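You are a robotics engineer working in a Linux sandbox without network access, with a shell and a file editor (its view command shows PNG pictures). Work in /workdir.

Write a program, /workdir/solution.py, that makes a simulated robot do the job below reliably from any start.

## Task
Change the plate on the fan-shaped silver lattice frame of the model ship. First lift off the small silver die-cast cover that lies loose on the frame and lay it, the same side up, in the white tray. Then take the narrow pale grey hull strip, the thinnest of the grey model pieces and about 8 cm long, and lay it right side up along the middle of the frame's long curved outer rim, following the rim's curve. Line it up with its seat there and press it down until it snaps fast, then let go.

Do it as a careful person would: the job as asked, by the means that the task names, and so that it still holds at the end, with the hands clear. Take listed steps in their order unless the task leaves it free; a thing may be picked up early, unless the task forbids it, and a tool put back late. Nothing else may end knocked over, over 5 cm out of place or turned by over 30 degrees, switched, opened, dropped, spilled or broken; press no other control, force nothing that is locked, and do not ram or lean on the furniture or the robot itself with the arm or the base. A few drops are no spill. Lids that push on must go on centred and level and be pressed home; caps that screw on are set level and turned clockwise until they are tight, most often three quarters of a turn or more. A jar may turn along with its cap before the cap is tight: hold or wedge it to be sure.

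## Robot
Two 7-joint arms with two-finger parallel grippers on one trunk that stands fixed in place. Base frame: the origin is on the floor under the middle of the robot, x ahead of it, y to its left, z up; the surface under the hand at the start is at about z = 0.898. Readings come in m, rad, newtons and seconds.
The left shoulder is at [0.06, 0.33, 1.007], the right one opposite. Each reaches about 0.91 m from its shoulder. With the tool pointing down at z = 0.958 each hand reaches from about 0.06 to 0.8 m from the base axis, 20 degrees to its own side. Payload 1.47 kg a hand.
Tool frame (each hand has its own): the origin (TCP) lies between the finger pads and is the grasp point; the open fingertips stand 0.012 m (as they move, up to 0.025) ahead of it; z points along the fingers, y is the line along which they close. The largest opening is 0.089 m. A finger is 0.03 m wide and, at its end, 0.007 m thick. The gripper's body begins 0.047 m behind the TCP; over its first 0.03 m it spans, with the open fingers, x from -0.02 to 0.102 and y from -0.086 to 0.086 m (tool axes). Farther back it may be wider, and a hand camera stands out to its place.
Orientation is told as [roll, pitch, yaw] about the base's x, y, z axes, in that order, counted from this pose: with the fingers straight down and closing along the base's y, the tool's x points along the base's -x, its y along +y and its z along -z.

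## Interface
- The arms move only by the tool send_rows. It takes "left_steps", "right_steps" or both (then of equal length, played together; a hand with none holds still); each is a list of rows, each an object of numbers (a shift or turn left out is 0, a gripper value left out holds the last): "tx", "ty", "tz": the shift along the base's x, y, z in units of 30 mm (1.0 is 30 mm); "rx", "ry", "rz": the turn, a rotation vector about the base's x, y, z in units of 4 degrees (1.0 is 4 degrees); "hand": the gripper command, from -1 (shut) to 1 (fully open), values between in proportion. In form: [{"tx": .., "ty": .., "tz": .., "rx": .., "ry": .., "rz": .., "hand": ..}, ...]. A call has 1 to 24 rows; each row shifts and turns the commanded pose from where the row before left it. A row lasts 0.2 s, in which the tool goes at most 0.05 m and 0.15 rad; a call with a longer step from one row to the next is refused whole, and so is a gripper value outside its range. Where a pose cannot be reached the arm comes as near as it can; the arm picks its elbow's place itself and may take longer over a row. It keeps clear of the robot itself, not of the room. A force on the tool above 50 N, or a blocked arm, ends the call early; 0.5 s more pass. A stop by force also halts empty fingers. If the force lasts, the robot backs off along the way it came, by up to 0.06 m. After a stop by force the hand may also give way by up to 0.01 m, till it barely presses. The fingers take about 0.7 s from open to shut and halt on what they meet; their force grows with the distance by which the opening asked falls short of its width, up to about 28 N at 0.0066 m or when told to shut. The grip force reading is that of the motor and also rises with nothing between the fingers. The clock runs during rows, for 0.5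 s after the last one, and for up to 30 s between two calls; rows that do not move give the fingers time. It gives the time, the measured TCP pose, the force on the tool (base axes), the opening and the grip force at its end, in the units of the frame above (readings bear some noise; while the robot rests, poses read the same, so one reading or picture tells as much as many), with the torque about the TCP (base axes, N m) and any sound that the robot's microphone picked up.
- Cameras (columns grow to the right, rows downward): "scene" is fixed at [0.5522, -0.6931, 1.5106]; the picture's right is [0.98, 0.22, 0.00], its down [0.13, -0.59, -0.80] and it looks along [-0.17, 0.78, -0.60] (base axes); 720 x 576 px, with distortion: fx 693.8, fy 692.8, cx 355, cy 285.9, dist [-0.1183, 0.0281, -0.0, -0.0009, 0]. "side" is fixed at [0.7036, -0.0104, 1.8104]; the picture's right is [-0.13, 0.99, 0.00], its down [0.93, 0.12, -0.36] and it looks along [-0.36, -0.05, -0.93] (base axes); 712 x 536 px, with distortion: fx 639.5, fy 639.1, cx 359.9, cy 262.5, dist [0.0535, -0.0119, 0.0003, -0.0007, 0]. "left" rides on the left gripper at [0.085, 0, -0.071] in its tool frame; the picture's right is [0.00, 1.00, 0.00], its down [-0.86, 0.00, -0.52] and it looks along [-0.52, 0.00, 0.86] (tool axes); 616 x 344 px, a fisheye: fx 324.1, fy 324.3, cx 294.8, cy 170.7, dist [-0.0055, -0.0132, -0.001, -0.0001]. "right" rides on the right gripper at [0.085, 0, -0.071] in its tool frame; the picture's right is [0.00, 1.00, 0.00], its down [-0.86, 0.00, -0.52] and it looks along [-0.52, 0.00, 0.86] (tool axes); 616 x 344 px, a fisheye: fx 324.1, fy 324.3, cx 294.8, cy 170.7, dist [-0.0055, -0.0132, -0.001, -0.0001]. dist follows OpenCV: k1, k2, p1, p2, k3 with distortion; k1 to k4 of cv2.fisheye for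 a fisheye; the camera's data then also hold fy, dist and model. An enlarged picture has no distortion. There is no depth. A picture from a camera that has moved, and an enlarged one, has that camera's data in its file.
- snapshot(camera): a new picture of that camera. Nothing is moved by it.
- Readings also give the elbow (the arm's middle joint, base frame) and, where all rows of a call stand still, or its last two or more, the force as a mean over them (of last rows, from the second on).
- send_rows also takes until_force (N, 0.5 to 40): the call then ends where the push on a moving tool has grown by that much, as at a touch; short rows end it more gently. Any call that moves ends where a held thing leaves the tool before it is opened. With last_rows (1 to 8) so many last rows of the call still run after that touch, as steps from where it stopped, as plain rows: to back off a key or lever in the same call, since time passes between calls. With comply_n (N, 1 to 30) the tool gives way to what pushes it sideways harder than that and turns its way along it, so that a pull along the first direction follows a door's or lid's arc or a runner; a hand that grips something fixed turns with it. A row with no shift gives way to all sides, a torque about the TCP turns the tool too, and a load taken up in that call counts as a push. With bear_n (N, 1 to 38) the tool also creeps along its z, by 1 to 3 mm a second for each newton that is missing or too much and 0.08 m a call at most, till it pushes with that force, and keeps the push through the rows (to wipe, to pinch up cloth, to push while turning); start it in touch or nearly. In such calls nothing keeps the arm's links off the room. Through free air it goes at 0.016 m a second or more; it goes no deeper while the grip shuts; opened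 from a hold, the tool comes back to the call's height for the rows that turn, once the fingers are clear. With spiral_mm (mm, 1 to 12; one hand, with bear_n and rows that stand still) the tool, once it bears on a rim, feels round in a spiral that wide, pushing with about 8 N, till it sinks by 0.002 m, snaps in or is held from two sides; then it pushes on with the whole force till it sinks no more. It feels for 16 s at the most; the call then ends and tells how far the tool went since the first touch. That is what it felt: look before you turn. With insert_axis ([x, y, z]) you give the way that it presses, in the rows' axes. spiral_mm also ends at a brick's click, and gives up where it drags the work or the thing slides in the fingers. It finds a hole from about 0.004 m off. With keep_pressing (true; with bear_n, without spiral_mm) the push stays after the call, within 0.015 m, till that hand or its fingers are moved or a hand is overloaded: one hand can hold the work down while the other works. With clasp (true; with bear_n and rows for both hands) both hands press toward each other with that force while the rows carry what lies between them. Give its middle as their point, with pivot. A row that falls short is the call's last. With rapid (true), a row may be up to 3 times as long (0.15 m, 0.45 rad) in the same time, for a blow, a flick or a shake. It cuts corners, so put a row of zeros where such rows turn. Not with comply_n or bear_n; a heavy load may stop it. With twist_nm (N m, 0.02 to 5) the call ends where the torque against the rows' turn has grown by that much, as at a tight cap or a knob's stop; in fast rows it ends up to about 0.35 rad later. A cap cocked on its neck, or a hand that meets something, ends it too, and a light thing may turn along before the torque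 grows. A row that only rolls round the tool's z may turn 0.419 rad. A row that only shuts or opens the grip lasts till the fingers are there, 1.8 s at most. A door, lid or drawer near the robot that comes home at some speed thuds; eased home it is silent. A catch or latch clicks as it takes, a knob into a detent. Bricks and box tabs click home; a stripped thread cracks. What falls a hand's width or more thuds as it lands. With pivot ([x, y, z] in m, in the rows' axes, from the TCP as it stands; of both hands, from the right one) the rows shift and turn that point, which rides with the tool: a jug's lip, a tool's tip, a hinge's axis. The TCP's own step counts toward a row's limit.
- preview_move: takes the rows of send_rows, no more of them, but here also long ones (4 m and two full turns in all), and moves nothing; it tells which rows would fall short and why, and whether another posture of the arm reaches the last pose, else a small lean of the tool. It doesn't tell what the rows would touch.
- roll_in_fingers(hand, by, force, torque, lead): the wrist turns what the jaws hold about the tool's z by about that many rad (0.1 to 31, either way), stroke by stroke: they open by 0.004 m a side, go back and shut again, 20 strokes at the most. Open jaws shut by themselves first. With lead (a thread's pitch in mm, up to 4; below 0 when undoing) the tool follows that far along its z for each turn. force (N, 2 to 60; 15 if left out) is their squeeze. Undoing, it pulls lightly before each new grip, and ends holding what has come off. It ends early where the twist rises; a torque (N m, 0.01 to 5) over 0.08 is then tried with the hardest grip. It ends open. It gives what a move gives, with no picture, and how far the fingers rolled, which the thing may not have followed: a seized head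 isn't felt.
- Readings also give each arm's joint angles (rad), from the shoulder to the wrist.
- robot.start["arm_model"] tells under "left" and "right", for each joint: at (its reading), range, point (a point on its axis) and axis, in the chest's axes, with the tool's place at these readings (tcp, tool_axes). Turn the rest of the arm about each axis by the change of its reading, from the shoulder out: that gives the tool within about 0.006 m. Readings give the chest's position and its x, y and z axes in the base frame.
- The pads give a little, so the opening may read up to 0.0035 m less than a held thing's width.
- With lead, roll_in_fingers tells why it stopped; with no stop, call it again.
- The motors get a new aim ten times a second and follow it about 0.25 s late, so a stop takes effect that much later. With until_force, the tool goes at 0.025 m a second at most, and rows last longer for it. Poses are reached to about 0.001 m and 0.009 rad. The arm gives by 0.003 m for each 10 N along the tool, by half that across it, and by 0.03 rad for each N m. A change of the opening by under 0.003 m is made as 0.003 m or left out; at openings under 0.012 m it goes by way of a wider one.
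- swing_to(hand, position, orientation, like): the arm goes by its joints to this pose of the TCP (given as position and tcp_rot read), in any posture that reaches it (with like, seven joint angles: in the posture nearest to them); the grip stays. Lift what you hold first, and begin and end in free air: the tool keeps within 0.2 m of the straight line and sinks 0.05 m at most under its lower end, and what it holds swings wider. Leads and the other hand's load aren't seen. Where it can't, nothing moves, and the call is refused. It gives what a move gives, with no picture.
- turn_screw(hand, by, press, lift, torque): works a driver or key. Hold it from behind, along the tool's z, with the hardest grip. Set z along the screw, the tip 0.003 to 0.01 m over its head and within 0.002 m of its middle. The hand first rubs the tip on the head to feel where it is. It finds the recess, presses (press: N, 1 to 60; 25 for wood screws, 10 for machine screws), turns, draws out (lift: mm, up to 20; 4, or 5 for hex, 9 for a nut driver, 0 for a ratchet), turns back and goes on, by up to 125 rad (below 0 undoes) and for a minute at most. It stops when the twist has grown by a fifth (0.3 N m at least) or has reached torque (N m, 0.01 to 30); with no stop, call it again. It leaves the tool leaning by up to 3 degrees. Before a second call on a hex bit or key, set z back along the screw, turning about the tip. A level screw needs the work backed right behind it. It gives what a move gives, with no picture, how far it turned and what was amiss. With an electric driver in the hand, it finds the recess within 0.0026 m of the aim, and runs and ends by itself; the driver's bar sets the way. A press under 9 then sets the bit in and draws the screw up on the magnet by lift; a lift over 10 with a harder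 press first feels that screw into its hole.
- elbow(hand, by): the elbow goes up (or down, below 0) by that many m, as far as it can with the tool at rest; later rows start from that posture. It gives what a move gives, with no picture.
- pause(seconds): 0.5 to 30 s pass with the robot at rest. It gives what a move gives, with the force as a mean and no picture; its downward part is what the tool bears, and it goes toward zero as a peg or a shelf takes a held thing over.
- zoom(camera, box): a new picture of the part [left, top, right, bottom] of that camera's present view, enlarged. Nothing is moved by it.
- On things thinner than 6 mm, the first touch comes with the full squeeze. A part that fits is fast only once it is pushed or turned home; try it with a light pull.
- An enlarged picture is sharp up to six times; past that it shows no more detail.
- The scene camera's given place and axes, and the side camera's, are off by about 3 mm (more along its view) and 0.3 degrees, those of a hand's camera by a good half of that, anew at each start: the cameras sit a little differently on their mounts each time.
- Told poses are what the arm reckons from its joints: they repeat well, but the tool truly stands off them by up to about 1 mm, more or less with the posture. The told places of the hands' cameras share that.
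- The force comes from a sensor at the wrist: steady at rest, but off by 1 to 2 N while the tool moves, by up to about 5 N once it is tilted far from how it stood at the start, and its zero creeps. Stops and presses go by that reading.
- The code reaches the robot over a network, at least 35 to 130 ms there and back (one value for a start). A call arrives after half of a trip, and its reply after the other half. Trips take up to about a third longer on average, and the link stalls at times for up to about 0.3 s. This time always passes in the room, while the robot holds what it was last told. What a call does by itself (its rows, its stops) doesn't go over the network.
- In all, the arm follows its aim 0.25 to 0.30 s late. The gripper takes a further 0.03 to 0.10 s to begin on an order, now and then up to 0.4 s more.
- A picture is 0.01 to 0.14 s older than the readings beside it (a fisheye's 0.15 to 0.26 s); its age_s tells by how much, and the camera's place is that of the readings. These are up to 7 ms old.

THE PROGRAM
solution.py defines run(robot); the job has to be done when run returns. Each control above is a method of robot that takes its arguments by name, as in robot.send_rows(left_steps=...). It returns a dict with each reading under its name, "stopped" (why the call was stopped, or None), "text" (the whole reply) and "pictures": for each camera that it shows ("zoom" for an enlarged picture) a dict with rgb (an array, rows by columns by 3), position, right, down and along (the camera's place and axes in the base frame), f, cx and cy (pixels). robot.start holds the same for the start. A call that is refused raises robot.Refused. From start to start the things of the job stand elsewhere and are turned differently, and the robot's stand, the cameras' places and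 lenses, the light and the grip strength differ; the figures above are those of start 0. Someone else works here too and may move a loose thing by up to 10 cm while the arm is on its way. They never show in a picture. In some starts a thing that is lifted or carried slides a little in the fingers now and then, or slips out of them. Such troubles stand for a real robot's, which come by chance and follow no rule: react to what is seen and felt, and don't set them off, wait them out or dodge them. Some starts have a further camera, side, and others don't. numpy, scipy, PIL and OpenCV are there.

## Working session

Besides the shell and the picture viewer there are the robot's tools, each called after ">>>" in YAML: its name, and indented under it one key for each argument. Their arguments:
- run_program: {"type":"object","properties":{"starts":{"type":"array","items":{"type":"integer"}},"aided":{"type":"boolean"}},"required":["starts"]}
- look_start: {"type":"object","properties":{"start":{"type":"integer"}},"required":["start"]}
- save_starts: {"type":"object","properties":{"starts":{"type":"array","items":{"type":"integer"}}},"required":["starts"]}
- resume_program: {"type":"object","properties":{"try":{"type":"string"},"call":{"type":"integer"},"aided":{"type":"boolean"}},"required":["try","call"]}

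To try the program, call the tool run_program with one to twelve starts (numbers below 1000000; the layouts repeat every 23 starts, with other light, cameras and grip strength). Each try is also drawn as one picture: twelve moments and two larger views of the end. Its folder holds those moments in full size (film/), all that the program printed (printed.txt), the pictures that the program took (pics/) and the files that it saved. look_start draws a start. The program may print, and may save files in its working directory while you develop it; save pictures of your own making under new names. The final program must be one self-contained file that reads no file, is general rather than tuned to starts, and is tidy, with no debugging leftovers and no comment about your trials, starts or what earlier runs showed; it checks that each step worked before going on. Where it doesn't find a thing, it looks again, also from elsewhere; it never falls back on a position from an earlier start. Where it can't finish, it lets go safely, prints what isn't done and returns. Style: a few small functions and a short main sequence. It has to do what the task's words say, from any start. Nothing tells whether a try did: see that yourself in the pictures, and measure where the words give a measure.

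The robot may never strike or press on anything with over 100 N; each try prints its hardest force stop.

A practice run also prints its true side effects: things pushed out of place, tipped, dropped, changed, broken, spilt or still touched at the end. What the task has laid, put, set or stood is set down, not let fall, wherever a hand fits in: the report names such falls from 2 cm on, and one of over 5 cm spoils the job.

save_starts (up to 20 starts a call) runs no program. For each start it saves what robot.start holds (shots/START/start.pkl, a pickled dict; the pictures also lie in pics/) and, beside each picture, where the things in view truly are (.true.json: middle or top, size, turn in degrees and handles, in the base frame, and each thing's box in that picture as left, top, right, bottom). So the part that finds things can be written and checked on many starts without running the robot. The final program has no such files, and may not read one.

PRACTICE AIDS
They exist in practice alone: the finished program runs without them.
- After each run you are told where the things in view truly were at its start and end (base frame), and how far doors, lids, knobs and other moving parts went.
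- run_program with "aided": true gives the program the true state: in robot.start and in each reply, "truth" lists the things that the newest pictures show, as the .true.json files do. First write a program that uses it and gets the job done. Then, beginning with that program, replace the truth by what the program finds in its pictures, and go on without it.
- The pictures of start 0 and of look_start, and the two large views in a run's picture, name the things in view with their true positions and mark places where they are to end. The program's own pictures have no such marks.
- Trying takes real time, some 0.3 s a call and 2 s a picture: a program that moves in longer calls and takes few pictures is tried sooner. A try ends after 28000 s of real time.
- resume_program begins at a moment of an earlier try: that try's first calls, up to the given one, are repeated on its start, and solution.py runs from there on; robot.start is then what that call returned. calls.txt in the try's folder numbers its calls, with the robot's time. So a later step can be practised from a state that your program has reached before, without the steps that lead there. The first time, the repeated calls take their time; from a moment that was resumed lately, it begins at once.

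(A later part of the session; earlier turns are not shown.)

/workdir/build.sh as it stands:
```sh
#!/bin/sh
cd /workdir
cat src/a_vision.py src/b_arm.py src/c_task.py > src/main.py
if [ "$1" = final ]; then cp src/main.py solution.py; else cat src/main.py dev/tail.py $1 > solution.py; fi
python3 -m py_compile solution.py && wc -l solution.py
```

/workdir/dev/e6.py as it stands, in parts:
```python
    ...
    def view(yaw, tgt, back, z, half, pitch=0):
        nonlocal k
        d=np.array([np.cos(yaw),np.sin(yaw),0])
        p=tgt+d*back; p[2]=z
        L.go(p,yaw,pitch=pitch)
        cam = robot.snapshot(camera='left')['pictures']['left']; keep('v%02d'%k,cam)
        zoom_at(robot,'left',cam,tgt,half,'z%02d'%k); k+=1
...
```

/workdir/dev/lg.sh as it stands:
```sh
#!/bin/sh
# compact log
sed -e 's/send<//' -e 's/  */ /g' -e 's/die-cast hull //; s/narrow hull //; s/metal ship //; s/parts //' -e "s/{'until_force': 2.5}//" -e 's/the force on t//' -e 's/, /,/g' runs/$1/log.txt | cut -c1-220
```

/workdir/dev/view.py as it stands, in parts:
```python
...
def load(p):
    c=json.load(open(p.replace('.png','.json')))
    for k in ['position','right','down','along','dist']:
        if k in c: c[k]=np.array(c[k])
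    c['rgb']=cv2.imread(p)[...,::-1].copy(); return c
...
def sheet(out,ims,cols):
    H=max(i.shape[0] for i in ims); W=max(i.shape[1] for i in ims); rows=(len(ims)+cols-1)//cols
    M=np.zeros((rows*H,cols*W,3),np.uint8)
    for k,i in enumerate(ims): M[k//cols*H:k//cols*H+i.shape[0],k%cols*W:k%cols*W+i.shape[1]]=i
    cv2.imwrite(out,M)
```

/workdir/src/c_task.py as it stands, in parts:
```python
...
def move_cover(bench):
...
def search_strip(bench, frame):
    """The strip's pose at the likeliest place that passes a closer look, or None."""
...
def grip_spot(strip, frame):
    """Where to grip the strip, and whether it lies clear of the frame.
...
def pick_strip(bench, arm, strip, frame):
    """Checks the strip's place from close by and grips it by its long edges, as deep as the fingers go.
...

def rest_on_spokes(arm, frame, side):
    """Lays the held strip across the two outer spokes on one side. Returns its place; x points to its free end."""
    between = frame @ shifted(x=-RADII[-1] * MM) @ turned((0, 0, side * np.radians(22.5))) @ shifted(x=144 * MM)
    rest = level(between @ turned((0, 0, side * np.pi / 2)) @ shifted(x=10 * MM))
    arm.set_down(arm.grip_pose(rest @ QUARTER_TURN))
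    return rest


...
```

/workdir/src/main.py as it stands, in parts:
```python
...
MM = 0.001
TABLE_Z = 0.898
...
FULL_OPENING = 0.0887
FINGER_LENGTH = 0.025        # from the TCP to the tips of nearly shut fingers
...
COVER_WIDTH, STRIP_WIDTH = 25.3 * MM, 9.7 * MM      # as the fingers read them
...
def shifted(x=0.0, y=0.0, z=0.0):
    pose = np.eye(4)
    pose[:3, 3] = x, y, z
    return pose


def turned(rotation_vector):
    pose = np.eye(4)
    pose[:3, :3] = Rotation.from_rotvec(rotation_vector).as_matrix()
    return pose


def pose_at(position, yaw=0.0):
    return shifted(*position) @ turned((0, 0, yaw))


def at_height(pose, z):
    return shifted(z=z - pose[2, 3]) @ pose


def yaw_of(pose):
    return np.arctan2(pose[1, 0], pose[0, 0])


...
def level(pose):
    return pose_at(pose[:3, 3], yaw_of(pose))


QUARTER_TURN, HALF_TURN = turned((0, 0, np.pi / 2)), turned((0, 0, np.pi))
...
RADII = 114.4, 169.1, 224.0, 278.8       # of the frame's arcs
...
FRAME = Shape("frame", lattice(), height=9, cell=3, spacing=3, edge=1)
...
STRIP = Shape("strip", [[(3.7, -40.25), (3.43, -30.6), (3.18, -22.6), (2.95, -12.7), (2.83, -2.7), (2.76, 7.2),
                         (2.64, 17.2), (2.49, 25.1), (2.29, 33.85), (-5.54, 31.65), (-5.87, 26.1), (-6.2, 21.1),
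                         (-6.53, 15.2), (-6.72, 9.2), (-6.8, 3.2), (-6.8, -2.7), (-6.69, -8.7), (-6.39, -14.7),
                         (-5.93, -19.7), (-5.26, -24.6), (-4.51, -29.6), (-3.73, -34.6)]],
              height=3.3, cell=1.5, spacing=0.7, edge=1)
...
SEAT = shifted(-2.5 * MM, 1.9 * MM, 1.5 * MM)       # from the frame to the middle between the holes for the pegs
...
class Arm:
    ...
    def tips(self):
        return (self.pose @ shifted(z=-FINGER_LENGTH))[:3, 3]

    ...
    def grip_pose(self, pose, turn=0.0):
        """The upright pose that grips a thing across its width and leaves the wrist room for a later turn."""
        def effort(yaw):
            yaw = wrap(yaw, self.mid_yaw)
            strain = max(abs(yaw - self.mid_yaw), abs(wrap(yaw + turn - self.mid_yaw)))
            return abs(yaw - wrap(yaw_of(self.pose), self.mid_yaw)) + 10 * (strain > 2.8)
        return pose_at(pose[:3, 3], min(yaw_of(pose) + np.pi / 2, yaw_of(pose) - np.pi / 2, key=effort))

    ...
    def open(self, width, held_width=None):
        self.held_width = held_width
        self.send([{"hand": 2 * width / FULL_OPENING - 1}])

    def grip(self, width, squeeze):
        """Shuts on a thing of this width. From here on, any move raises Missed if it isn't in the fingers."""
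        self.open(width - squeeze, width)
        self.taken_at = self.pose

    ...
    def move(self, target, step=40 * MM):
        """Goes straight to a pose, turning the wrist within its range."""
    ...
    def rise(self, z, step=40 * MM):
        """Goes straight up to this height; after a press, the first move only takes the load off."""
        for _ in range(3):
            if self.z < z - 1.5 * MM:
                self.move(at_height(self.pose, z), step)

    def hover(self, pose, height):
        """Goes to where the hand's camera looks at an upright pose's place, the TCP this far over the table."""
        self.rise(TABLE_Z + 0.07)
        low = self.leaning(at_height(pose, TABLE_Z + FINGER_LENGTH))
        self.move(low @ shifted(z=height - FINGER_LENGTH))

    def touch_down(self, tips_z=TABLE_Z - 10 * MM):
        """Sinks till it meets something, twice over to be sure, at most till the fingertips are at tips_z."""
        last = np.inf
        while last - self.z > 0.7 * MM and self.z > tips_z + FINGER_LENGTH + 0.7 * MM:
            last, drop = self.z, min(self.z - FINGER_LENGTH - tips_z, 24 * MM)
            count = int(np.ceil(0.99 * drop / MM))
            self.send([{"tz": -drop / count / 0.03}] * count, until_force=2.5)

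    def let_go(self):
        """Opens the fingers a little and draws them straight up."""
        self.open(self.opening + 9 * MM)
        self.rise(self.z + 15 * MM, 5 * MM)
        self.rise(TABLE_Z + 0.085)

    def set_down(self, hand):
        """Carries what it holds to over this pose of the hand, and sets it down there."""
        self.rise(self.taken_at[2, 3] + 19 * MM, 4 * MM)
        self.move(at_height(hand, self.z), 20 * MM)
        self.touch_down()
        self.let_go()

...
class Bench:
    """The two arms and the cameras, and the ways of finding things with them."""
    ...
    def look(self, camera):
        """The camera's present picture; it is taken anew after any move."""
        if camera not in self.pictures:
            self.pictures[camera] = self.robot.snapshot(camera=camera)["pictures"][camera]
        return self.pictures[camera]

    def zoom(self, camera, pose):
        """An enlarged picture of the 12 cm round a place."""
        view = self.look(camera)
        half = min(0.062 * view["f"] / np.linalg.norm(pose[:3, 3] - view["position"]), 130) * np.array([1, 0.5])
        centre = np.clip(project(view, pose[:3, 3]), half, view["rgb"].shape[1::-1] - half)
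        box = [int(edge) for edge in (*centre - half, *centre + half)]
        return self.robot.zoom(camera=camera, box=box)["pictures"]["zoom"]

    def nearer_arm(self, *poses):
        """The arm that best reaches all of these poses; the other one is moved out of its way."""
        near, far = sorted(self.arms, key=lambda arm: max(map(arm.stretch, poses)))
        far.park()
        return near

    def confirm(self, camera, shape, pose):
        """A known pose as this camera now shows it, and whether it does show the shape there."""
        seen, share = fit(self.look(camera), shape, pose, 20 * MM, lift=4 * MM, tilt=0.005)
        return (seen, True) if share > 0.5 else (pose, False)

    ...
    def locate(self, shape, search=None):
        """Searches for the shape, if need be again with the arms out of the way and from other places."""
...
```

```bash
cd /workdir && ./build.sh >/dev/null && python3 - <<'EOF'
import cv2,glob
exec(open('dev/view.py').read())
fs=sorted(glob.glob('runs/050_start7/pics/*.png'))
fs=[f for f in fs if int(f.split('/')[-1][:3])>=125]
print([f.split('/')[-1] for f in fs])
ims=[cv2.imread('runs/050_start7/pics/'+f) for f in ('195_right.png','196_left.png')]
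z=[f for f in fs if 'zoom' in f][0]
ims=[cv2.resize(cv2.imread(z),(616,616))[136:480]]+ims+[cv2.resize(cv2.imread('runs/050_start7/pics/194_scene.png'),(430,344))]
sheet('/tmp/a.png',ims,2)
EOF
```

```text
['128_left.png', '129_right.png', '130_scene.png', '131_side.png', '132_zoom.png', '133_zoom.png', '134_zoom.png', '135_zoom.png', '136_zoom.png', '138_zoom.png', '141_scene.png', '142_right.png', '143_left.png', '144_side.png', '145_zoom.png', '146_zoom.png', '147_zoom.png', '148_zoom.png', '149_zoom.png', '150_zoom.png', '153_scene.png', '154_right.png', '155_left.png', '156_side.png', '157_zoom.png', '158_zoom.png', '159_zoom.png', '160_zoom.png', '161_zoom.png', '162_zoom.png', '167_scene.png', '168_right.png', '169_left.png', '170_side.png', '171_zoom.png', '172_zoom.png', '173_zoom.png', '174_zoom.png', '175_zoom.png', '176_zoom.png', '180_scene.png', '181_right.png', '182_left.png', '183_side.png', '184_zoom.png', '185_zoom.png', '186_zoom.png', '187_zoom.png', '188_zoom.png', '189_zoom.png', '194_scene.png', '195_right.png', '196_left.png', '197_side.png', '198_zoom.png', '199_zoom.png', '200_zoom.png', '201_zoom.png', '202_zoom.png', '203_zoom.png']
```

View /tmp/a.png

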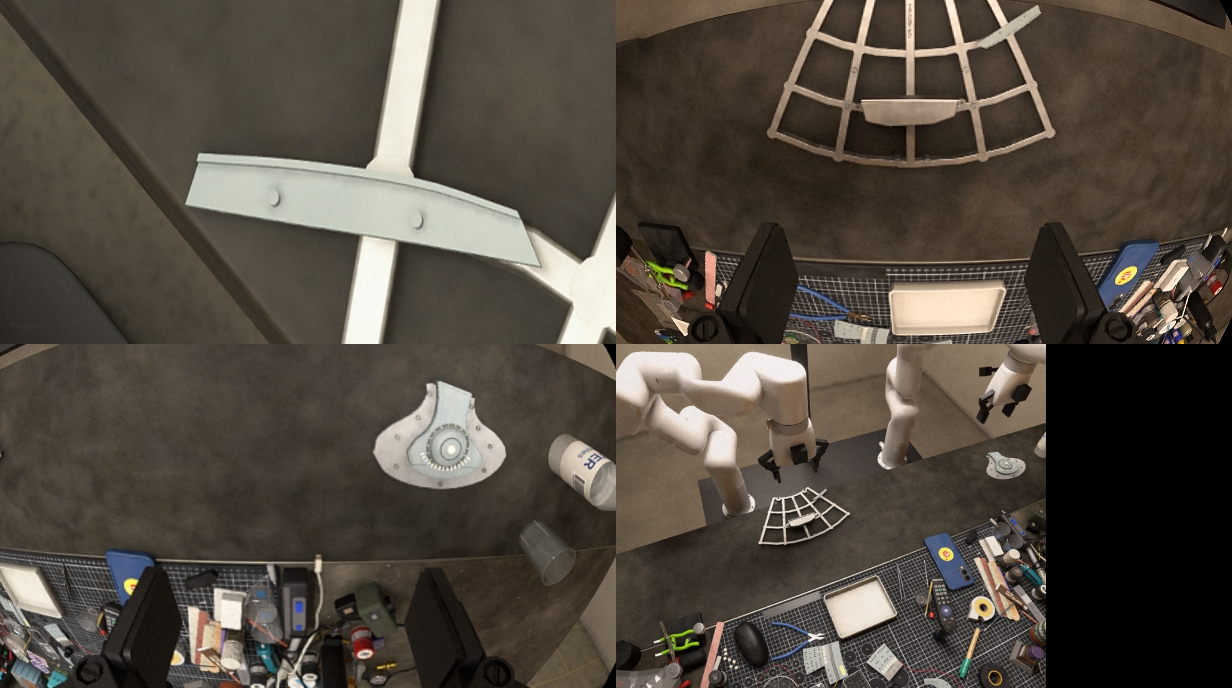

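```bash
cd /workdir && python3 - <<'EOF'
def sub(path, a, b):
    s=open(path).read(); assert s.count(a)==1, (path,a,s.count(a)); open(path,'w').write(s.replace(a,b))
T='src/c_task.py'
sub(T,'''def rest_on_spokes(arm, frame, side):
    """Lays the held strip across the two outer spokes on one side. Returns its place; x points to its free end."""
    between = frame @ shifted(x=-RADII[-1] * MM) @ turned((0, 0, side * np.radians(22.5))) @ shifted(x=144 * MM)
    rest = level(between @ turned((0, 0, side * np.pi / 2)) @ shifted(x=10 * MM))
    arm.set_down(arm.grip_pose(rest @ QUARTER_TURN))
''','''def rest_on_spokes(arm, frame, side, held):
    """Lays the upturned strip across the two outer spokes on one side, its blunt end jutting out.

    Returns its place, with x pointing to that end.
    """
    between = frame @ shifted(x=-RADII[-1] * MM) @ turned((0, 0, side * np.radians(22.5))) @ shifted(x=180 * MM)
    rest = level(between @ turned((0, 0, side * np.pi / 2)) @ shifted(x=14 * MM))
    arm.set_down(pose_at(rest[:3, 3], yaw_of(rest @ QUARTER_TURN) - yaw_of(held)))
''')
sub(T,'rest_on_spokes(arm, frame, side)\n','rest_on_spokes(arm, frame, side, held)\n')
EOF
cat > dev/x_fallen.py <<'EOF'

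import pickle, zlib
def truth(bench):
    for c in ('left','right'): bench.look(c)
    return _SEEN['narrow hull strip']
def keep(p): return {k:v for k,v in p.items() if k!='grey'}
def _run(robot):
    bench=Bench(robot); rng=np.random.default_rng(zlib.crc32(robot.start['pictures']['scene']['rgb'].tobytes()))
    move_cover(bench)
    frame = bench.locate(FRAME); home=strip=bench.locate(STRIP, lambda: search_strip(bench, frame))
    arm=bench.nearer_arm(frame,home); data=[]
    for k in range(12):
        try:
            try:
                held,shape=pick_strip(bench,arm,strip,frame); note='picked'
            except Missed:
                if arm.held_width: raise
                note='UNSEEN'; f,_=bench.confirm(arm.side,FRAME,frame)
                spot,clear=grip_spot(strip@shifted(x=2*MM),f); arm.open(16*MM)
                arm.move(at_height(arm.grip_pose(spot), TABLE_Z + FINGER_LENGTH + 20 * MM), 10 * MM); arm.touch_down(); arm.grip(STRIP_WIDTH, 3.7 * MM)
            note+=' depth %.1f op %.1f'%((arm.tips[2]-TABLE_Z)*1000,arm.opening*1000)
            arm.rise(arm.z+19*MM,4*MM)
            if _SEEN['narrow hull strip'][0][2]>0.9225 or abs(_SEEN['narrow hull strip'][2]-90)<80:
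                arm.set_down(arm.grip_pose(home)); note+=' -> home %s'%(truth(bench),); kind='home'
            else:
                kind=rng.choice(['sight','seat','any','any'])
                place={'sight':frame@shifted(x=-33*MM),'seat':frame@SEAT@shifted(*rng.uniform(-7,7,2)*MM),
                       'any':frame@shifted(rng.uniform(-0.12,0),rng.uniform(-0.02,0.13))@turned((0,0,rng.normal()*0.6))}[kind]
                hand=at_height(arm.grip_pose(place@turned((0,0,rng.normal()*0.1))),arm.z)
                arm.move(hand,20*MM)
                tip=hand@shifted(z=-FINGER_LENGTH)
                arm.move(shifted(z=4*MM)@tip@turned((rng.choice([-0.5,0,0.5]),0,0))@shifted(z=FINGER_LENGTH))
                arm.open(30*MM)
        except Missed:
            note+=' MISSED op %.1f'%(arm.opening*1000); kind='slip'
        arm.let_go(); arm.open(FULL_OPENING); arm.hover(level(arm.pose),0.12)
        c,yaw,tilt=truth(bench); strip=pose_at(c,np.radians(yaw+90)); hand=arm.pose
        frame=bench.locate(FRAME); entry=dict(truth=(c,yaw,tilt),frame=frame,side=arm.side,hand=hand,kind=kind,full={},zoom={})
        for cam in bench.cameras:
            entry['full'][cam]=keep(bench.look(cam))
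            if cam in ('scene','side',arm.side): entry['zoom'][cam]=keep(bench.zoom(cam,strip))
        arm.open(24*MM); arm.hover(arm.grip_pose(strip),0.058)
        entry['full']['near']=keep(bench.look(arm.side)); entry['zoom']['near']=keep(bench.zoom(arm.side,strip))
        data.append(entry); print('##',k,note,'|',kind,(c,yaw,tilt))
        pickle.dump(data,open('fallen.pkl','wb'))
EOF
./build.sh dev/x_fallen.py
```

```text
833 solution.py
```

>>> run_program:
  starts: [46,48,51,53]
  aided: true

```text
start 46: the program ran to its end; ended at 493 s after 415 calls; force stops 0; side effects: spine strip tipped; picture: runs/051_start46/film.png
truly, at the start (base frame, m): die-cast hull cover middle [0.451, -0.101, 0.912], turned -90.0 degrees; parts tray top [0.62, -0.05, 0.903], turned -90.0 degrees; metal ship frame middle [0.42, -0.1, 0.903], turned -90.0 degrees; narrow hull strip middle [0.349, 0.148, 0.899], turned -90.0 degrees; strip of black tape middle [0.549, -0.211, 0.9], turned -90.0 degrees; nipper handle middle [0.611, -0.227, 0.904], turned to -0.0 degrees (shut 0.0, open 16.0); parts tray middle [0.62, -0.05, 0.91], turned -90.0 degrees; tweezers middle [0.596, 0.08, 0.905], turned -21.0 degrees; tweezers leg middle [0.591, 0.088, 0.905], turned to -0.0 degrees (shut 0.0, open 5.0); computer mouse middle [0.611, -0.337, 0.918], turned -78.0 degrees; phone middle [0.595, 0.243, 0.906], turned -96.0 degrees; sprue nippers middle [0.657, -0.23, 0.904], turned -106.0 degrees; cable clip middle [0.557, 0.355, 0.906], turned -62.0 degrees; remote number 9 key middle [0.651, 0.16, 0.917], slid to -0.0 (shut 0.0, open 0.001); remote number 8 key middle [0.654, 0.17, 0.917], slid to -0.0 (shut 0.0, open 0.001); remote number 7 key middle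 [0.657, 0.181, 0.917], slid to -0.0 (shut 0.0, open 0.001)
truly, at the end (base frame, m): die-cast hull cover middle [0.617, -0.048, 0.909], turned 89.0 degrees; parts tray top [0.62, -0.05, 0.903], turned -90.0 degrees; metal ship frame middle [0.42, -0.101, 0.903], turned -90.0 degrees; narrow hull strip middle [0.516, -0.076, 0.899], turned -83.0 degrees; parts tray middle [0.62, -0.05, 0.91], turned -90.0 degrees; strip of black tape middle [0.549, -0.211, 0.9], turned -90.0 degrees; port frame screw middle [0.339, -0.057, 0.913], turned to 0.0 degrees (shut 0.0, open 3240.0); tweezers middle [0.596, 0.08, 0.905], turned -21.0 degrees; nipper handle middle [0.611, -0.227, 0.904], turned to -0.0 degrees (shut 0.0, open 16.0); tweezers leg middle [0.591, 0.088, 0.905], turned to -0.0 degrees (shut 0.0, open 5.0); starboard frame screw middle [0.339, -0.145, 0.913], turned to 0.0 degrees (shut 0.0, open 3240.0); sprue nippers middle [0.657, -0.23, 0.904], turned -106.0 degrees; large deck panel middle [0.715, -0.184, 0.905], turned -18.0 degrees; measuring cup middle [0.664, 0.11, 0.916], turned -90.0 degrees; wooden stick middle [0.673, 0.127, 0.911], turned 141.0 degrees; small screw middle [0.771, -0.12, 0.906], turned 17.0 degrees
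truly, parts that move: nipper handle turns from 0 (shut) to 16 (open) degrees: -0 at the start, -0 to -0 on the way, -0 at the end; tweezers leg turns from 0 (shut) to 5 (open) degrees: -0 at the start, -0 to -0 on the way, -0 at the end; remote number 9 key slides from 0 (shut) to 1 (open) mm: -0 at the start, -0 to -0 on the way, -0 at the end; remote number 8 key slides from 0 (shut) to 1 (open) mm: -0 at the start, -0 to -0 on the way, -0 at the end; remote number 7 key slides from 0 (shut) to 1 (open) mm: -0 at the start, -0 to -0 on the way, -0 at the end; work light key slides from 0 (shut) to 1 (open) mm: -0 at the start, -0 to -0 on the way, -0 at the end; lamp remote key slides from 0 (shut) to 1 (open) mm: -0 at the start, -0 to -0 on the way, -0 at the end; port frame screw turns from 0 (shut) to 3240 (open) degrees: -0 at the start, -0 to -0 on the way, 0 at the end
slips 2

start 48: the program ran to its end; ended at 536 s after 484 calls; force stops 0; side effects: spine strip tipped; picture: runs/051_start48/film.png
truly, at the start (base frame, m): die-cast hull cover middle [0.421, -0.193, 0.912], turned -90.0 degrees; parts tray top [0.67, -0.05, 0.903], turned -90.0 degrees; metal ship frame middle [0.39, -0.192, 0.903], turned -90.0 degrees; narrow hull strip middle [0.399, 0.148, 0.899], turned -90.0 degrees; tweezers middle [0.646, 0.08, 0.905], turned -21.0 degrees; tweezers leg middle [0.641, 0.088, 0.905], turned to -0.0 degrees (shut 0.0, open 5.0); strip of black tape middle [0.599, -0.211, 0.9], turned -90.0 degrees; phone middle [0.645, 0.243, 0.906], turned -96.0 degrees; remote number 9 key middle [0.701, 0.16, 0.917], slid to -0.0 (shut 0.0, open 0.001); remote number 8 key middle [0.704, 0.17, 0.917], slid to -0.0 (shut 0.0, open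 0.001); remote number 7 key middle [0.707, 0.181, 0.917], slid to -0.0 (shut 0.0, open 0.001); remote number 6 key middle [0.711, 0.157, 0.917], slid to -0.0 (shut 0.0, open 0.001); cable clip middle [0.607, 0.355, 0.906], turned -62.0 degrees; nipper handle middle [0.661, -0.227, 0.904], turned to -0.0 degrees (shut 0.0, open 16.0); measuring cup middle [0.714, 0.11, 0.916], turned -90.0 degrees; remote number 5 key middle [0.714, 0.167, 0.917], slid to -0.0 (shut 0.0, open 0.001)
truly, at the end (base frame, m): die-cast hull cover middle [0.67, -0.043, 0.909], turned -91.0 degrees; parts tray top [0.67, -0.05, 0.903], turned -90.0 degrees; metal ship frame middle [0.39, -0.192, 0.903], turned -90.0 degrees; narrow hull strip middle [0.431, -0.104, 0.905], turned -102.0 degrees; port frame screw middle [0.309, -0.148, 0.913], turned to 0.0 degrees (shut 0.0, open 3240.0); strip of black tape middle [0.599, -0.211, 0.9], turned -90.0 degrees; parts tray middle [0.67, -0.05, 0.91], turned -90.0 degrees; nipper handle middle [0.661, -0.227, 0.904], turned to -0.0 degrees (shut 0.0, open 16.0); tweezers middle [0.646, 0.08, 0.905], turned -21.0 degrees; tweezers leg middle [0.641, 0.088, 0.905], turned to -0.0 degrees (shut 0.0, open 5.0); sprue nippers middle [0.707, -0.23, 0.904], turned -106.0 degrees; computer mouse middle [0.661, -0.337, 0.918], turned -78.0 degrees; large deck panel middle [0.765, -0.184, 0.905], turned -18.0 degrees; bridge deck middle [0.398, 0.663, 0.907], turned -90.0 degrees; measuring cup middle [0.714, 0.11, 0.916], turned -90.0 degrees; pipette middle [0.593, 0.458, 0.905], turned 8.0 degrees
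truly, parts that move: tweezers leg turns from 0 (shut) to 5 (open) degrees: -0 at the start, -0 to -0 on the way, -0 at the end; remote number 9 key slides from 0 (shut) to 1 (open) mm: -0 at the start, -0 to -0 on the way, -0 at the end; remote number 8 key slides from 0 (shut) to 1 (open) mm: -0 at the start, -0 to -0 on the way, -0 at the end; remote number 7 key slides from 0 (shut) to 1 (open) mm: -0 at the start, -0 to -0 on the way, -0 at the end; remote number 6 key slides from 0 (shut) to 1 (open) mm: -0 at the start, -0 to -0 on the way, -0 at the end; nipper handle turns from 0 (shut) to 16 (open) degrees: -0 at the start, -0 to -0 on the way, -0 at the end; remote number 5 key slides from 0 (shut) to 1 (open) mm: -0 at the start, -0 to -0 on the way, -0 at the end; work light key slides from 0 (shut) to 1 (open) mm: -0 at the start, -0 to -0 on the way, -0 at the end
slips 7

start 51: the program ran to its end; ended at 385 s after 376 calls; force stops 2, the hardest at 50 N; side effects: none; picture: runs/051_start51/film.png
truly, at the start (base frame, m): die-cast hull cover middle [0.496, -0.051, 0.912], turned -90.0 degrees; parts tray top [0.67, 0.0, 0.903], turned -90.0 degrees; metal ship frame middle [0.465, -0.05, 0.903], turned -90.0 degrees; narrow hull strip middle [0.399, 0.198, 0.899], turned -90.0 degrees; tweezers middle [0.646, 0.13, 0.905], turned -21.0 degrees; tweezers leg middle [0.641, 0.138, 0.905], turned to -0.0 degrees (shut 0.0, open 5.0); strip of black tape middle [0.599, -0.161, 0.9], turned -90.0 degrees; phone middle [0.645, 0.293, 0.906], turned -96.0 degrees; parts tray middle [0.67, 0.0, 0.91], turned -90.0 degrees; remote number 9 key middle [0.701, 0.21, 0.917], slid to -0.0 (shut 0.0, open 0.001); remote number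 8 key middle [0.704, 0.22, 0.917], slid to -0.0 (shut 0.0, open 0.001); measuring cup middle [0.714, 0.16, 0.916], turned -90.0 degrees; remote number 6 key middle [0.711, 0.207, 0.917], slid to -0.0 (shut 0.0, open 0.001); remote number 7 key middle [0.707, 0.231, 0.917], slid to -0.0 (shut 0.0, open 0.001); remote number 5 key middle [0.714, 0.217, 0.917], slid to -0.0 (shut 0.0, open 0.001); wooden stick middle [0.723, 0.177, 0.911], turned 141.0 degrees
truly, at the end (base frame, m): die-cast hull cover middle [0.672, 0.004, 0.909], turned 90.0 degrees; parts tray top [0.67, 0.0, 0.903], turned -90.0 degrees; metal ship frame middle [0.464, -0.051, 0.903], turned -90.0 degrees; narrow hull strip middle [0.443, 0.018, 0.908], turned 89.0 degrees; port frame screw middle [0.384, -0.007, 0.913], turned to 0.0 degrees (shut 0.0, open 3240.0); port screw shank middle [0.384, -0.007, 0.911], slid to 0.0 (shut 0.0, open 0.004); tweezers middle [0.646, 0.13, 0.905], turned -21.0 degrees; parts tray middle [0.67, 0.0, 0.91], turned -90.0 degrees; tweezers leg middle [0.641, 0.138, 0.905], turned to -0.0 degrees (shut 0.0, open 5.0); strip of black tape middle [0.599, -0.161, 0.9], turned -90.0 degrees; nipper handle middle [0.661, -0.177, 0.904], turned to -0.0 degrees (shut 0.0, open 16.0); measuring cup middle [0.714, 0.16, 0.916], turned -90.0 degrees; wooden stick middle [0.723, 0.177, 0.911], turned 141.0 degrees; remote number 9 key middle [0.701, 0.21, 0.917], slid to -0.0 (shut 0.0, open 0.001); remote number 6 key middle [0.711, 0.207, 0.917], slid to -0.0 (shut 0.0, open 0.001); remote number 8 key middle [0.704, 0.22, 0.917], slid to -0.0 (shut 0.0, open 0.001)
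truly, parts that move: tweezers leg turns from 0 (shut) to 5 (open) degrees: -0 at the start, -0 to -0 on the way, -0 at the end; remote number 9 key slides from 0 (shut) to 1 (open) mm: -0 at the start, -0 to -0 on the way, -0 at the end; remote number 8 key slides from 0 (shut) to 1 (open) mm: -0 at the start, -0 to -0 on the way, -0 at the end; remote number 6 key slides from 0 (shut) to 1 (open) mm: -0 at the start, -0 to -0 on the way, -0 at the end; remote number 7 key slides from 0 (shut) to 1 (open) mm: -0 at the start, -0 to -0 on the way, -0 at the end; remote number 5 key slides from 0 (shut) to 1 (open) mm: -0 at the start, -0 to -0 on the way, -0 at the end; work light key slides from 0 (shut) to 1 (open) mm: -0 at the start, -0 to -0 on the way, -0 at the end; nipper handle turns from 0 (shut) to 16 (open) degrees: -0 at the start, -0 to -0 on the way, -0 at the end
slips 0

start 53: the program ran to its end; ended at 349 s after 367 calls; force stops 0; side effects: none; picture: runs/051_start53/film.png
truly, at the start (base frame, m): die-cast hull cover middle [0.319, -0.151, 0.912], turned -90.0 degrees; parts tray top [0.62, -0.1, 0.903], turned -90.0 degrees; metal ship frame middle [0.288, -0.15, 0.903], turned -90.0 degrees; narrow hull strip middle [0.349, 0.098, 0.899], turned -90.0 degrees; starboard frame screw middle [0.207, -0.194, 0.913], turned to -0.0 degrees (shut 0.0, open 3240.0); tweezers middle [0.596, 0.03, 0.905], turned -21.0 degrees; tweezers leg middle [0.591, 0.038, 0.905], turned to -0.0 degrees (shut 0.0, open 5.0); port frame screw middle [0.207, -0.106, 0.913], turned to -0.0 degrees (shut 0.0, open 3240.0); phone middle [0.595, 0.193, 0.906], turned -96.0 degrees; measuring cup middle [0.664, 0.06, 0.916], turned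 -90.0 degrees; remote number 6 key middle [0.661, 0.107, 0.917], slid to -0.0 (shut 0.0, open 0.001); parts tray middle [0.62, -0.1, 0.91], turned -90.0 degrees; remote number 5 key middle [0.664, 0.117, 0.917], slid to -0.0 (shut 0.0, open 0.001); wooden stick middle [0.673, 0.077, 0.911], turned 141.0 degrees; remote number 3 key middle [0.671, 0.104, 0.917], slid to -0.0 (shut 0.0, open 0.001); remote number 2 key middle [0.674, 0.114, 0.917], slid to -0.0 (shut 0.0, open 0.001)
truly, at the end (base frame, m): die-cast hull cover middle [0.616, -0.094, 0.909], turned -92.0 degrees; parts tray top [0.62, -0.1, 0.903], turned -90.0 degrees; metal ship frame middle [0.289, -0.15, 0.903], turned -90.0 degrees; narrow hull strip middle [0.388, -0.151, 0.899], turned -90.0 degrees; starboard frame screw middle [0.209, -0.194, 0.913], turned to 0.0 degrees (shut 0.0, open 3240.0); port frame screw middle [0.209, -0.105, 0.913], turned to 0.0 degrees (shut 0.0, open 3240.0); strip of black tape middle [0.549, -0.261, 0.9], turned -90.0 degrees; parts tray middle [0.62, -0.1, 0.91], turned -90.0 degrees; nipper handle middle [0.611, -0.277, 0.904], turned to -0.0 degrees (shut 0.0, open 16.0); tweezers middle [0.596, 0.03, 0.905], turned -21.0 degrees; tweezers leg middle [0.591, 0.038, 0.905], turned to -0.0 degrees (shut 0.0, open 5.0); sprue nippers middle [0.657, -0.28, 0.904], turned -106.0 degrees; bridge deck middle [0.348, 0.613, 0.907], turned -90.0 degrees; computer mouse middle [0.611, -0.387, 0.918], turned -78.0 degrees; white charging plug middle [0.527, 0.469, 0.9], turned 180.0 degrees; work light key middle [0.573, 0.443, 0.936], slid to -0.0 (shut 0.0, open 0.001)
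truly, parts that move: starboard frame screw turns from 0 (shut) to 3240 (open) degrees: -0 at the start, -0 to -0 on the way, 0 at the end; tweezers leg turns from 0 (shut) to 5 (open) degrees: -0 at the start, -0 to -0 on the way, -0 at the end; port frame screw turns from 0 (shut) to 3240 (open) degrees: -0 at the start, -0 to -0 on the way, 0 at the end; remote number 6 key slides from 0 (shut) to 1 (open) mm: -0 at the start, -0 to -0 on the way, -0 at the end; remote number 5 key slides from 0 (shut) to 1 (open) mm: -0 at the start, -0 to -0 on the way, -0 at the end; remote number 3 key slides from 0 (shut) to 1 (open) mm: -0 at the start, -0 to -0 on the way, -0 at the end; remote number 2 key slides from 0 (shut) to 1 (open) mm: -0 at the start, -0 to -0 on the way, -0 at the end; work light key slides from 0 (shut) to 1 (open) mm: -0 at the start, -0 to -0 on the way, -0 at the end
slips 0
```

```bash
cd /workdir && for r in $(ls runs | tail -4); do grep '##' runs/$r/log.txt | sed 's/, /,/g'; tail -2 runs/$r/printed.txt; ls -la runs/$r/*.pkl; done
```

```text
## 0 picked depth -0.4 op 9.6 MISSED op 6.8 | slip ([0.471,0.007,0.906],-137.0,170)
## 1 UNSEEN depth 0.0 op 9.2 -> home ([0.351,0.156,0.899],-88.0,178) | home ([0.351,0.156,0.899],-88.0,178)
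## 2 picked depth -0.2 op 9.2 | sight ([0.474,-0.121,0.905],-81.0,170)
## 3 UNSEEN depth 0.7 op 9.6 -> home ([0.351,0.149,0.899],-89.0,178) | home ([0.351,0.149,0.899],-89.0,178)
## 4 picked depth -0.1 op 9.2 MISSED op 6.4 | slip ([0.427,-0.009,0.908],-88.0,177)
## 5 picked depth -0.1 op 9.2 MISSED op 6.4 MISSED op 7.2 | slip ([0.422,-0.009,0.906],-87.0,169)
## 6 UNSEEN depth 9.0 op 8.8 MISSED op 7.2 | slip ([0.35,0.119,0.899],-92.0,178)
## 7 picked depth -0.4 op 9.2 | sight ([0.476,-0.115,0.906],-75.0,169)
## 8 UNSEEN depth 9.1 op 8.8 -> home ([0.351,0.113,0.899],-91.0,178) | home ([0.351,0.113,0.899],-91.0,178)
## 9 picked depth -0.6 op 9.2 | sight ([0.478,-0.115,0.906],-82.0,169)
## 10 UNSEEN depth -0.3 op 9.2 -> home ([0.349,0.153,0.899],-89.0,178) | home ([0.349,0.153,0.899],-89.0,178)
## 11 picked depth -0.7 op 9.6 | any ([0.516,-0.076,0.899],-83.0,178)
slips 2
-rw-r--r-- 1 agent agent 107749042 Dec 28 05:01 runs/051_start46/fallen.pkl
## 0 picked depth -0.1 op 9.7 | any ([0.35,-0.069,0.899],-108.0,178)
## 1 picked depth -0.4 op 9.1 MISSED op 6.5 | slip ([0.401,-0.214,0.908],-94.0,177)
## 2 picked depth 8.6 op 8.4 -> home ([0.401,0.117,0.899],-92.0,178) | home ([0.401,0.117,0.899],-92.0,178)
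## 3 picked depth -0.4 op 9.1 MISSED op 7.6 | slip ([0.446,-0.201,0.907],-96.0,166)
## 4 UNSEEN depth 0.9 op 9.1 -> home ([0.399,0.165,0.899],-89.0,178) | home ([0.399,0.165,0.899],-89.0,178)
## 5 picked depth -0.3 op 9.1 | sight ([0.444,-0.201,0.907],-90.0,167)
## 6 UNSEEN depth 9.0 op 9.1 -> home ([0.401,0.127,0.899],-91.0,178) | home ([0.401,0.127,0.899],-91.0,178)
## 7 picked depth -0.3 op 9.1 MISSED op 7.6 | slip ([0.43,-0.165,0.907],-123.0,160)
## 8 UNSEEN depth 8.9 op 8.7 MISSED op 5.1 | slip ([0.409,0.105,0.899],-98.0,0)
## 9 picked depth -0.2 op 9.7 | sight ([0.448,-0.2,0.906],-83.0,16)
## 10 UNSEEN depth -0.1 op 9.7 MISSED op 6.8 | slip ([0.388,0.048,0.899],-76.0,178)
## 11 picked depth -0.3 op 8.7 | any ([0.431,-0.104,0.905],-102.0,163)
slips 7
-rw-r--r-- 1 agent agent 107749034 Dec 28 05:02 runs/051_start48/fallen.pkl
## 0 picked depth -0.1 op 9.6 | any ([0.477,-0.061,0.908],0.0,177)
## 1 UNSEEN MISSED op 0.8 | slip ([0.477,-0.066,0.908],4.0,177)
## 2 picked depth 9.1 op 8.4 -> home ([0.397,0.24,0.899],89.0,178) | home ([0.397,0.24,0.899],89.0,178)
## 3 picked depth -0.1 op 9.2 | any ([0.554,0.055,0.899],110.0,0)
## 4 picked depth 1.1 op 9.2 | any ([0.446,0.02,0.908],101.0,14)
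## 5 UNSEEN MISSED op 6.0 | slip ([0.443,0.019,0.908],95.0,14)
## 6 UNSEEN MISSED op 5.6 | slip ([0.443,0.019,0.908],94.0,14)
## 7 UNSEEN MISSED op 5.2 | slip ([0.443,0.019,0.908],93.0,14)
## 8 UNSEEN MISSED op 5.6 | slip ([0.442,0.017,0.908],88.0,2)
## 9 UNSEEN MISSED op 5.6 MISSED op 7.6 | slip ([0.442,0.017,0.908],89.0,2)
## 10 UNSEEN MISSED op 5.6 MISSED op 7.6 MISSED op 6.8 | slip ([0.443,0.018,0.908],88.0,14)
## 11 UNSEEN MISSED op 4.8 | slip ([0.443,0.018,0.908],89.0,14)
slips 0
-rw-r--r-- 1 agent agent 107748971 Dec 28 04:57 runs/051_start51/fallen.pkl
## 0 picked depth -0.3 op 9.6 | seat ([0.387,-0.151,0.899],-90.0,0)
## 1 picked depth -0.3 op 9.6 MISSED op 7.3 | slip ([0.387,-0.151,0.899],-90.0,0)
## 2 picked depth -0.3 op 9.6 MISSED op 7.3 MISSED op 5.9 | slip ([0.387,-0.151,0.899],-90.0,0)
## 3 picked depth -0.3 op 9.6 MISSED op 7.3 MISSED op 5.9 MISSED op 5.9 | slip ([0.387,-0.151,0.899],-90.0,0)
## 4 picked depth -0.3 op 9.6 MISSED op 7.3 MISSED op 5.9 MISSED op 5.9 MISSED op 5.6 | slip ([0.387,-0.151,0.899],-90.0,0)
## 5 picked depth -0.3 op 9.6 MISSED op 7.3 MISSED op 5.9 MISSED op 5.9 MISSED op 5.6 MISSED op 6.9 | slip ([0.387,-0.151,0.899],-90.0,0)
## 6 picked depth -0.3 op 9.6 MISSED op 7.3 MISSED op 5.9 MISSED op 5.9 MISSED op 5.6 MISSED op 6.9 MISSED op 5.6 | slip ([0.387,-0.151,0.899],-90.0,0)
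## 7 picked depth -0.3 op 9.6 MISSED op 7.3 MISSED op 5.9 MISSED op 5.9 MISSED op 5.6 MISSED op 6.9 MISSED op 5.6 MISSED op 5.3 | slip ([0.388,-0.151,0.899],-90.0,0)
## 8 picked depth -0.3 op 9.6 MISSED op 7.3 MISSED op 5.9 MISSED op 5.9 MISSED op 5.6 MISSED op 6.9 MISSED op 5.6 MISSED op 5.3 MISSED op 5.6 | slip ([0.388,-0.151,0.899],-90.0,0)
## 9 picked depth -0.3 op 9.6 MISSED op 7.3 MISSED op 5.9 MISSED op 5.9 MISSED op 5.6 MISSED op 6.9 MISSED op 5.6 MISSED op 5.3 MISSED op 5.6 MISSED op 7.3 | slip ([0.388,-0.151,0.899],-90.0,0)
## 10 picked depth -0.3 op 9.6 MISSED op 7.3 MISSED op 5.9 MISSED op 5.9 MISSED op 5.6 MISSED op 6.9 MISSED op 5.6 MISSED op 5.3 MISSED op 5.6 MISSED op 7.3 MISSED op 5.9 | slip ([0.388,-0.151,0.899],-90.0,0)
## 11 picked depth -0.3 op 9.6 MISSED op 7.3 MISSED op 5.9 MISSED op 5.9 MISSED op 5.6 MISSED op 6.9 MISSED op 5.6 MISSED op 5.3 MISSED op 5.6 MISSED op 7.3 MISSED op 5.9 MISSED op 5.6 | slip ([0.388,-0.151,0.899],-90.0,0)
slips 0
-rw-r--r-- 1 agent agent 107748604 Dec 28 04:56 runs/051_start53/fallen.pkl
```

```bash
cd /workdir && ./build.sh >/dev/null; sh dev/lg.sh 051_start51 | sed -n '/^## 4/,/^## 6/p' | grep -v -E "snapshot|find|zoom|fit" | cut -c1-130 | head -24; grep -B1 -A1 "STOP" runs/051_start51/log.txt | grep -v until_force | grep STOP | cut -c1-220; python3 - <<'EOF'
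import pickle,glob
exec(open('dev/view.py').read())
ims=[]
for f in sorted(glob.glob('runs/051_*/fallen.pkl')):
    last=None
    for k,e in enumerate(pickle.load(open(f,'rb'))):
        c=e['truth'][0]
        if e['kind']=='home' or (last is not None and np.linalg.norm(np.subtract(c,last))<0.003): continue
        last=c
        if c[1]>e['frame'][1,3]+0.2: continue
        im=cv2.resize(e['zoom']['near']['rgb'][:440,88:528,::-1],(260,260),interpolation=cv2.INTER_AREA).copy()
        cv2.putText(im,'%s/%d %s'%(f[14:16],k,e['truth'][2]),(3,14),0,0.5,(0,255,255),1); ims.append(im)
print(len(ims)); sheet('/tmp/a.png',ims,6)
EOF
```

```text
## 4 picked depth 1.1 op 9.2 | any ([0.446,0.02,0.908],101.0,14)
193 226.3 L open n=1 p=[446.2,20.0,956.2] rot=[0.0,0.0,-79.0] F=[-0.1,0.6,-0.4] op=23.6 g=0 
194 227.2 L follow n=1 p=[445.8,20.4,967.8] rot=[0.0,0.0,-79.0] F=[0.5,0.8,-0.3] op=23.6 g=0 
195 227.9 L follow n=1 p=[446.5,20.0,955.8] rot=[-0.1,0.0,-79.0] F=[0.4,0.6,-0.1] op=23.6 g=0 
198 229.6 L open n=1 p=[446.3,20.1,955.7] rot=[0.0,0.0,-79.0] F=[0.5,0.8,-0.4] op=15.6 g=0 
199 230.8 L follow n=3 p=[440.6,46.2,943.1] rot=[0.0,-0.1,-79.0] F=[0.4,0.8,-0.4] op=15.6 g=0 
200 234.1 L touch_down n=24  p=[441.3,46.1,932.4] rot=[0.0,0.0,-79.0] F=[0.4,0.9,1.3] op=15.6 g=0 STOP  
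201 235.4 L touch_down n=20  p=[441.3,46.1,932.4] rot=[0.0,0.0,-79.0] F=[0.2,0.6,0.6] op=15.6 g=0 STOP  
202 237.0 L open n=1 p=[441.1,46.3,933.6] rot=[-0.2,0.2,-78.8] F=[0.6,2.4,4.3] op=6.0 g=0 
 TRUE frame ([0.464,-0.051,0.903],-90.0,0)
 TRUE strip ([0.443,0.019,0.908],95.0,15)
203 238.8 L open n=1 p=[441.1,46.5,933.9] rot=[-0.2,0.3,-78.8] F=[0.5,0.9,-0.5] op=14.8 g=0 
 TRUE strip ([0.443,0.019,0.908],95.0,14)
204 240.2 L follow n=4 p=[441.0,45.8,947.8] rot=[-0.2,0.2,-78.8] F=[0.4,0.4,-0.2] op=14.8 g=0 
205 241.0 L follow n=1 p=[440.2,46.5,982.6] rot=[-0.1,0.3,-78.9] F=[0.5,0.6,-0.8] op=14.8 g=0 
206 242.9 L open n=1 p=[440.5,46.6,983.1] rot=[-0.1,0.2,-78.8] F=[0.3,0.5,-0.4] op=88.8 g=0 
207 243.7 L follow n=1 p=[440.3,46.3,1017.5] rot=[0.0,0.0,-79.0] F=[0.8,0.4,-0.4] op=88.8 g=0 
215 248.6 L open n=1 p=[440.6,46.4,1017.4] rot=[0.0,0.0,-78.8] F=[0.5,0.7,-0.3] op=24.0 g=0 
216 249.6 L follow n=2 p=[443.1,19.1,956.0] rot=[0.2,-0.2,-85.2] F=[0.3,0.7,-0.3] op=24.0 g=0 
## 5 UNSEEN MISSED op 6.0 | slip ([0.443,0.019,0.908],95.0,14)
219 250.6 L open n=1 p=[443.3,18.7,955.9] rot=[0.2,-0.3,-85.1] F=[0.5,0.8,0.1] op=24.0 g=0 
220 251.4 L follow n=1 p=[442.5,18.8,968.4] rot=[0.2,-0.3,-85.1] F=[0.5,0.4,-0.2] op=24.0 g=0 
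221 252.2 L follow n=1 p=[443.7,19.3,956.0] rot=[-0.1,0.1,-85.1] F=[0.7,0.6,-0.6] op=24.0 g=0 
224 254.0 L open n=1 p=[443.6,19.3,956.2] rot=[-0.1,0.1,-85.1] F=[0.4,0.4,-0.4] op=16.0 g=0 
 79 115.7 L send<open n=1  p=[504.4, -61.9, 932.8] rot=[-0.3, 0.0, -179.8] F=[0.7, 0.3, 1.0] op=0.8 g=13 STOP the force on the tool passed its limit at 50 N (the readings are from after the stop); the commanded pose is n
280 306.0 L send<open n=1  p=[442.8, 45.3, 934.1] rot=[0.2, -0.3, -87.0] F=[0.7, 0.5, 0.1] op=5.6 g=0 STOP the force on the tool passed its limit at 50 N (the readings are from after the stop); the commanded pose is now 
18
```

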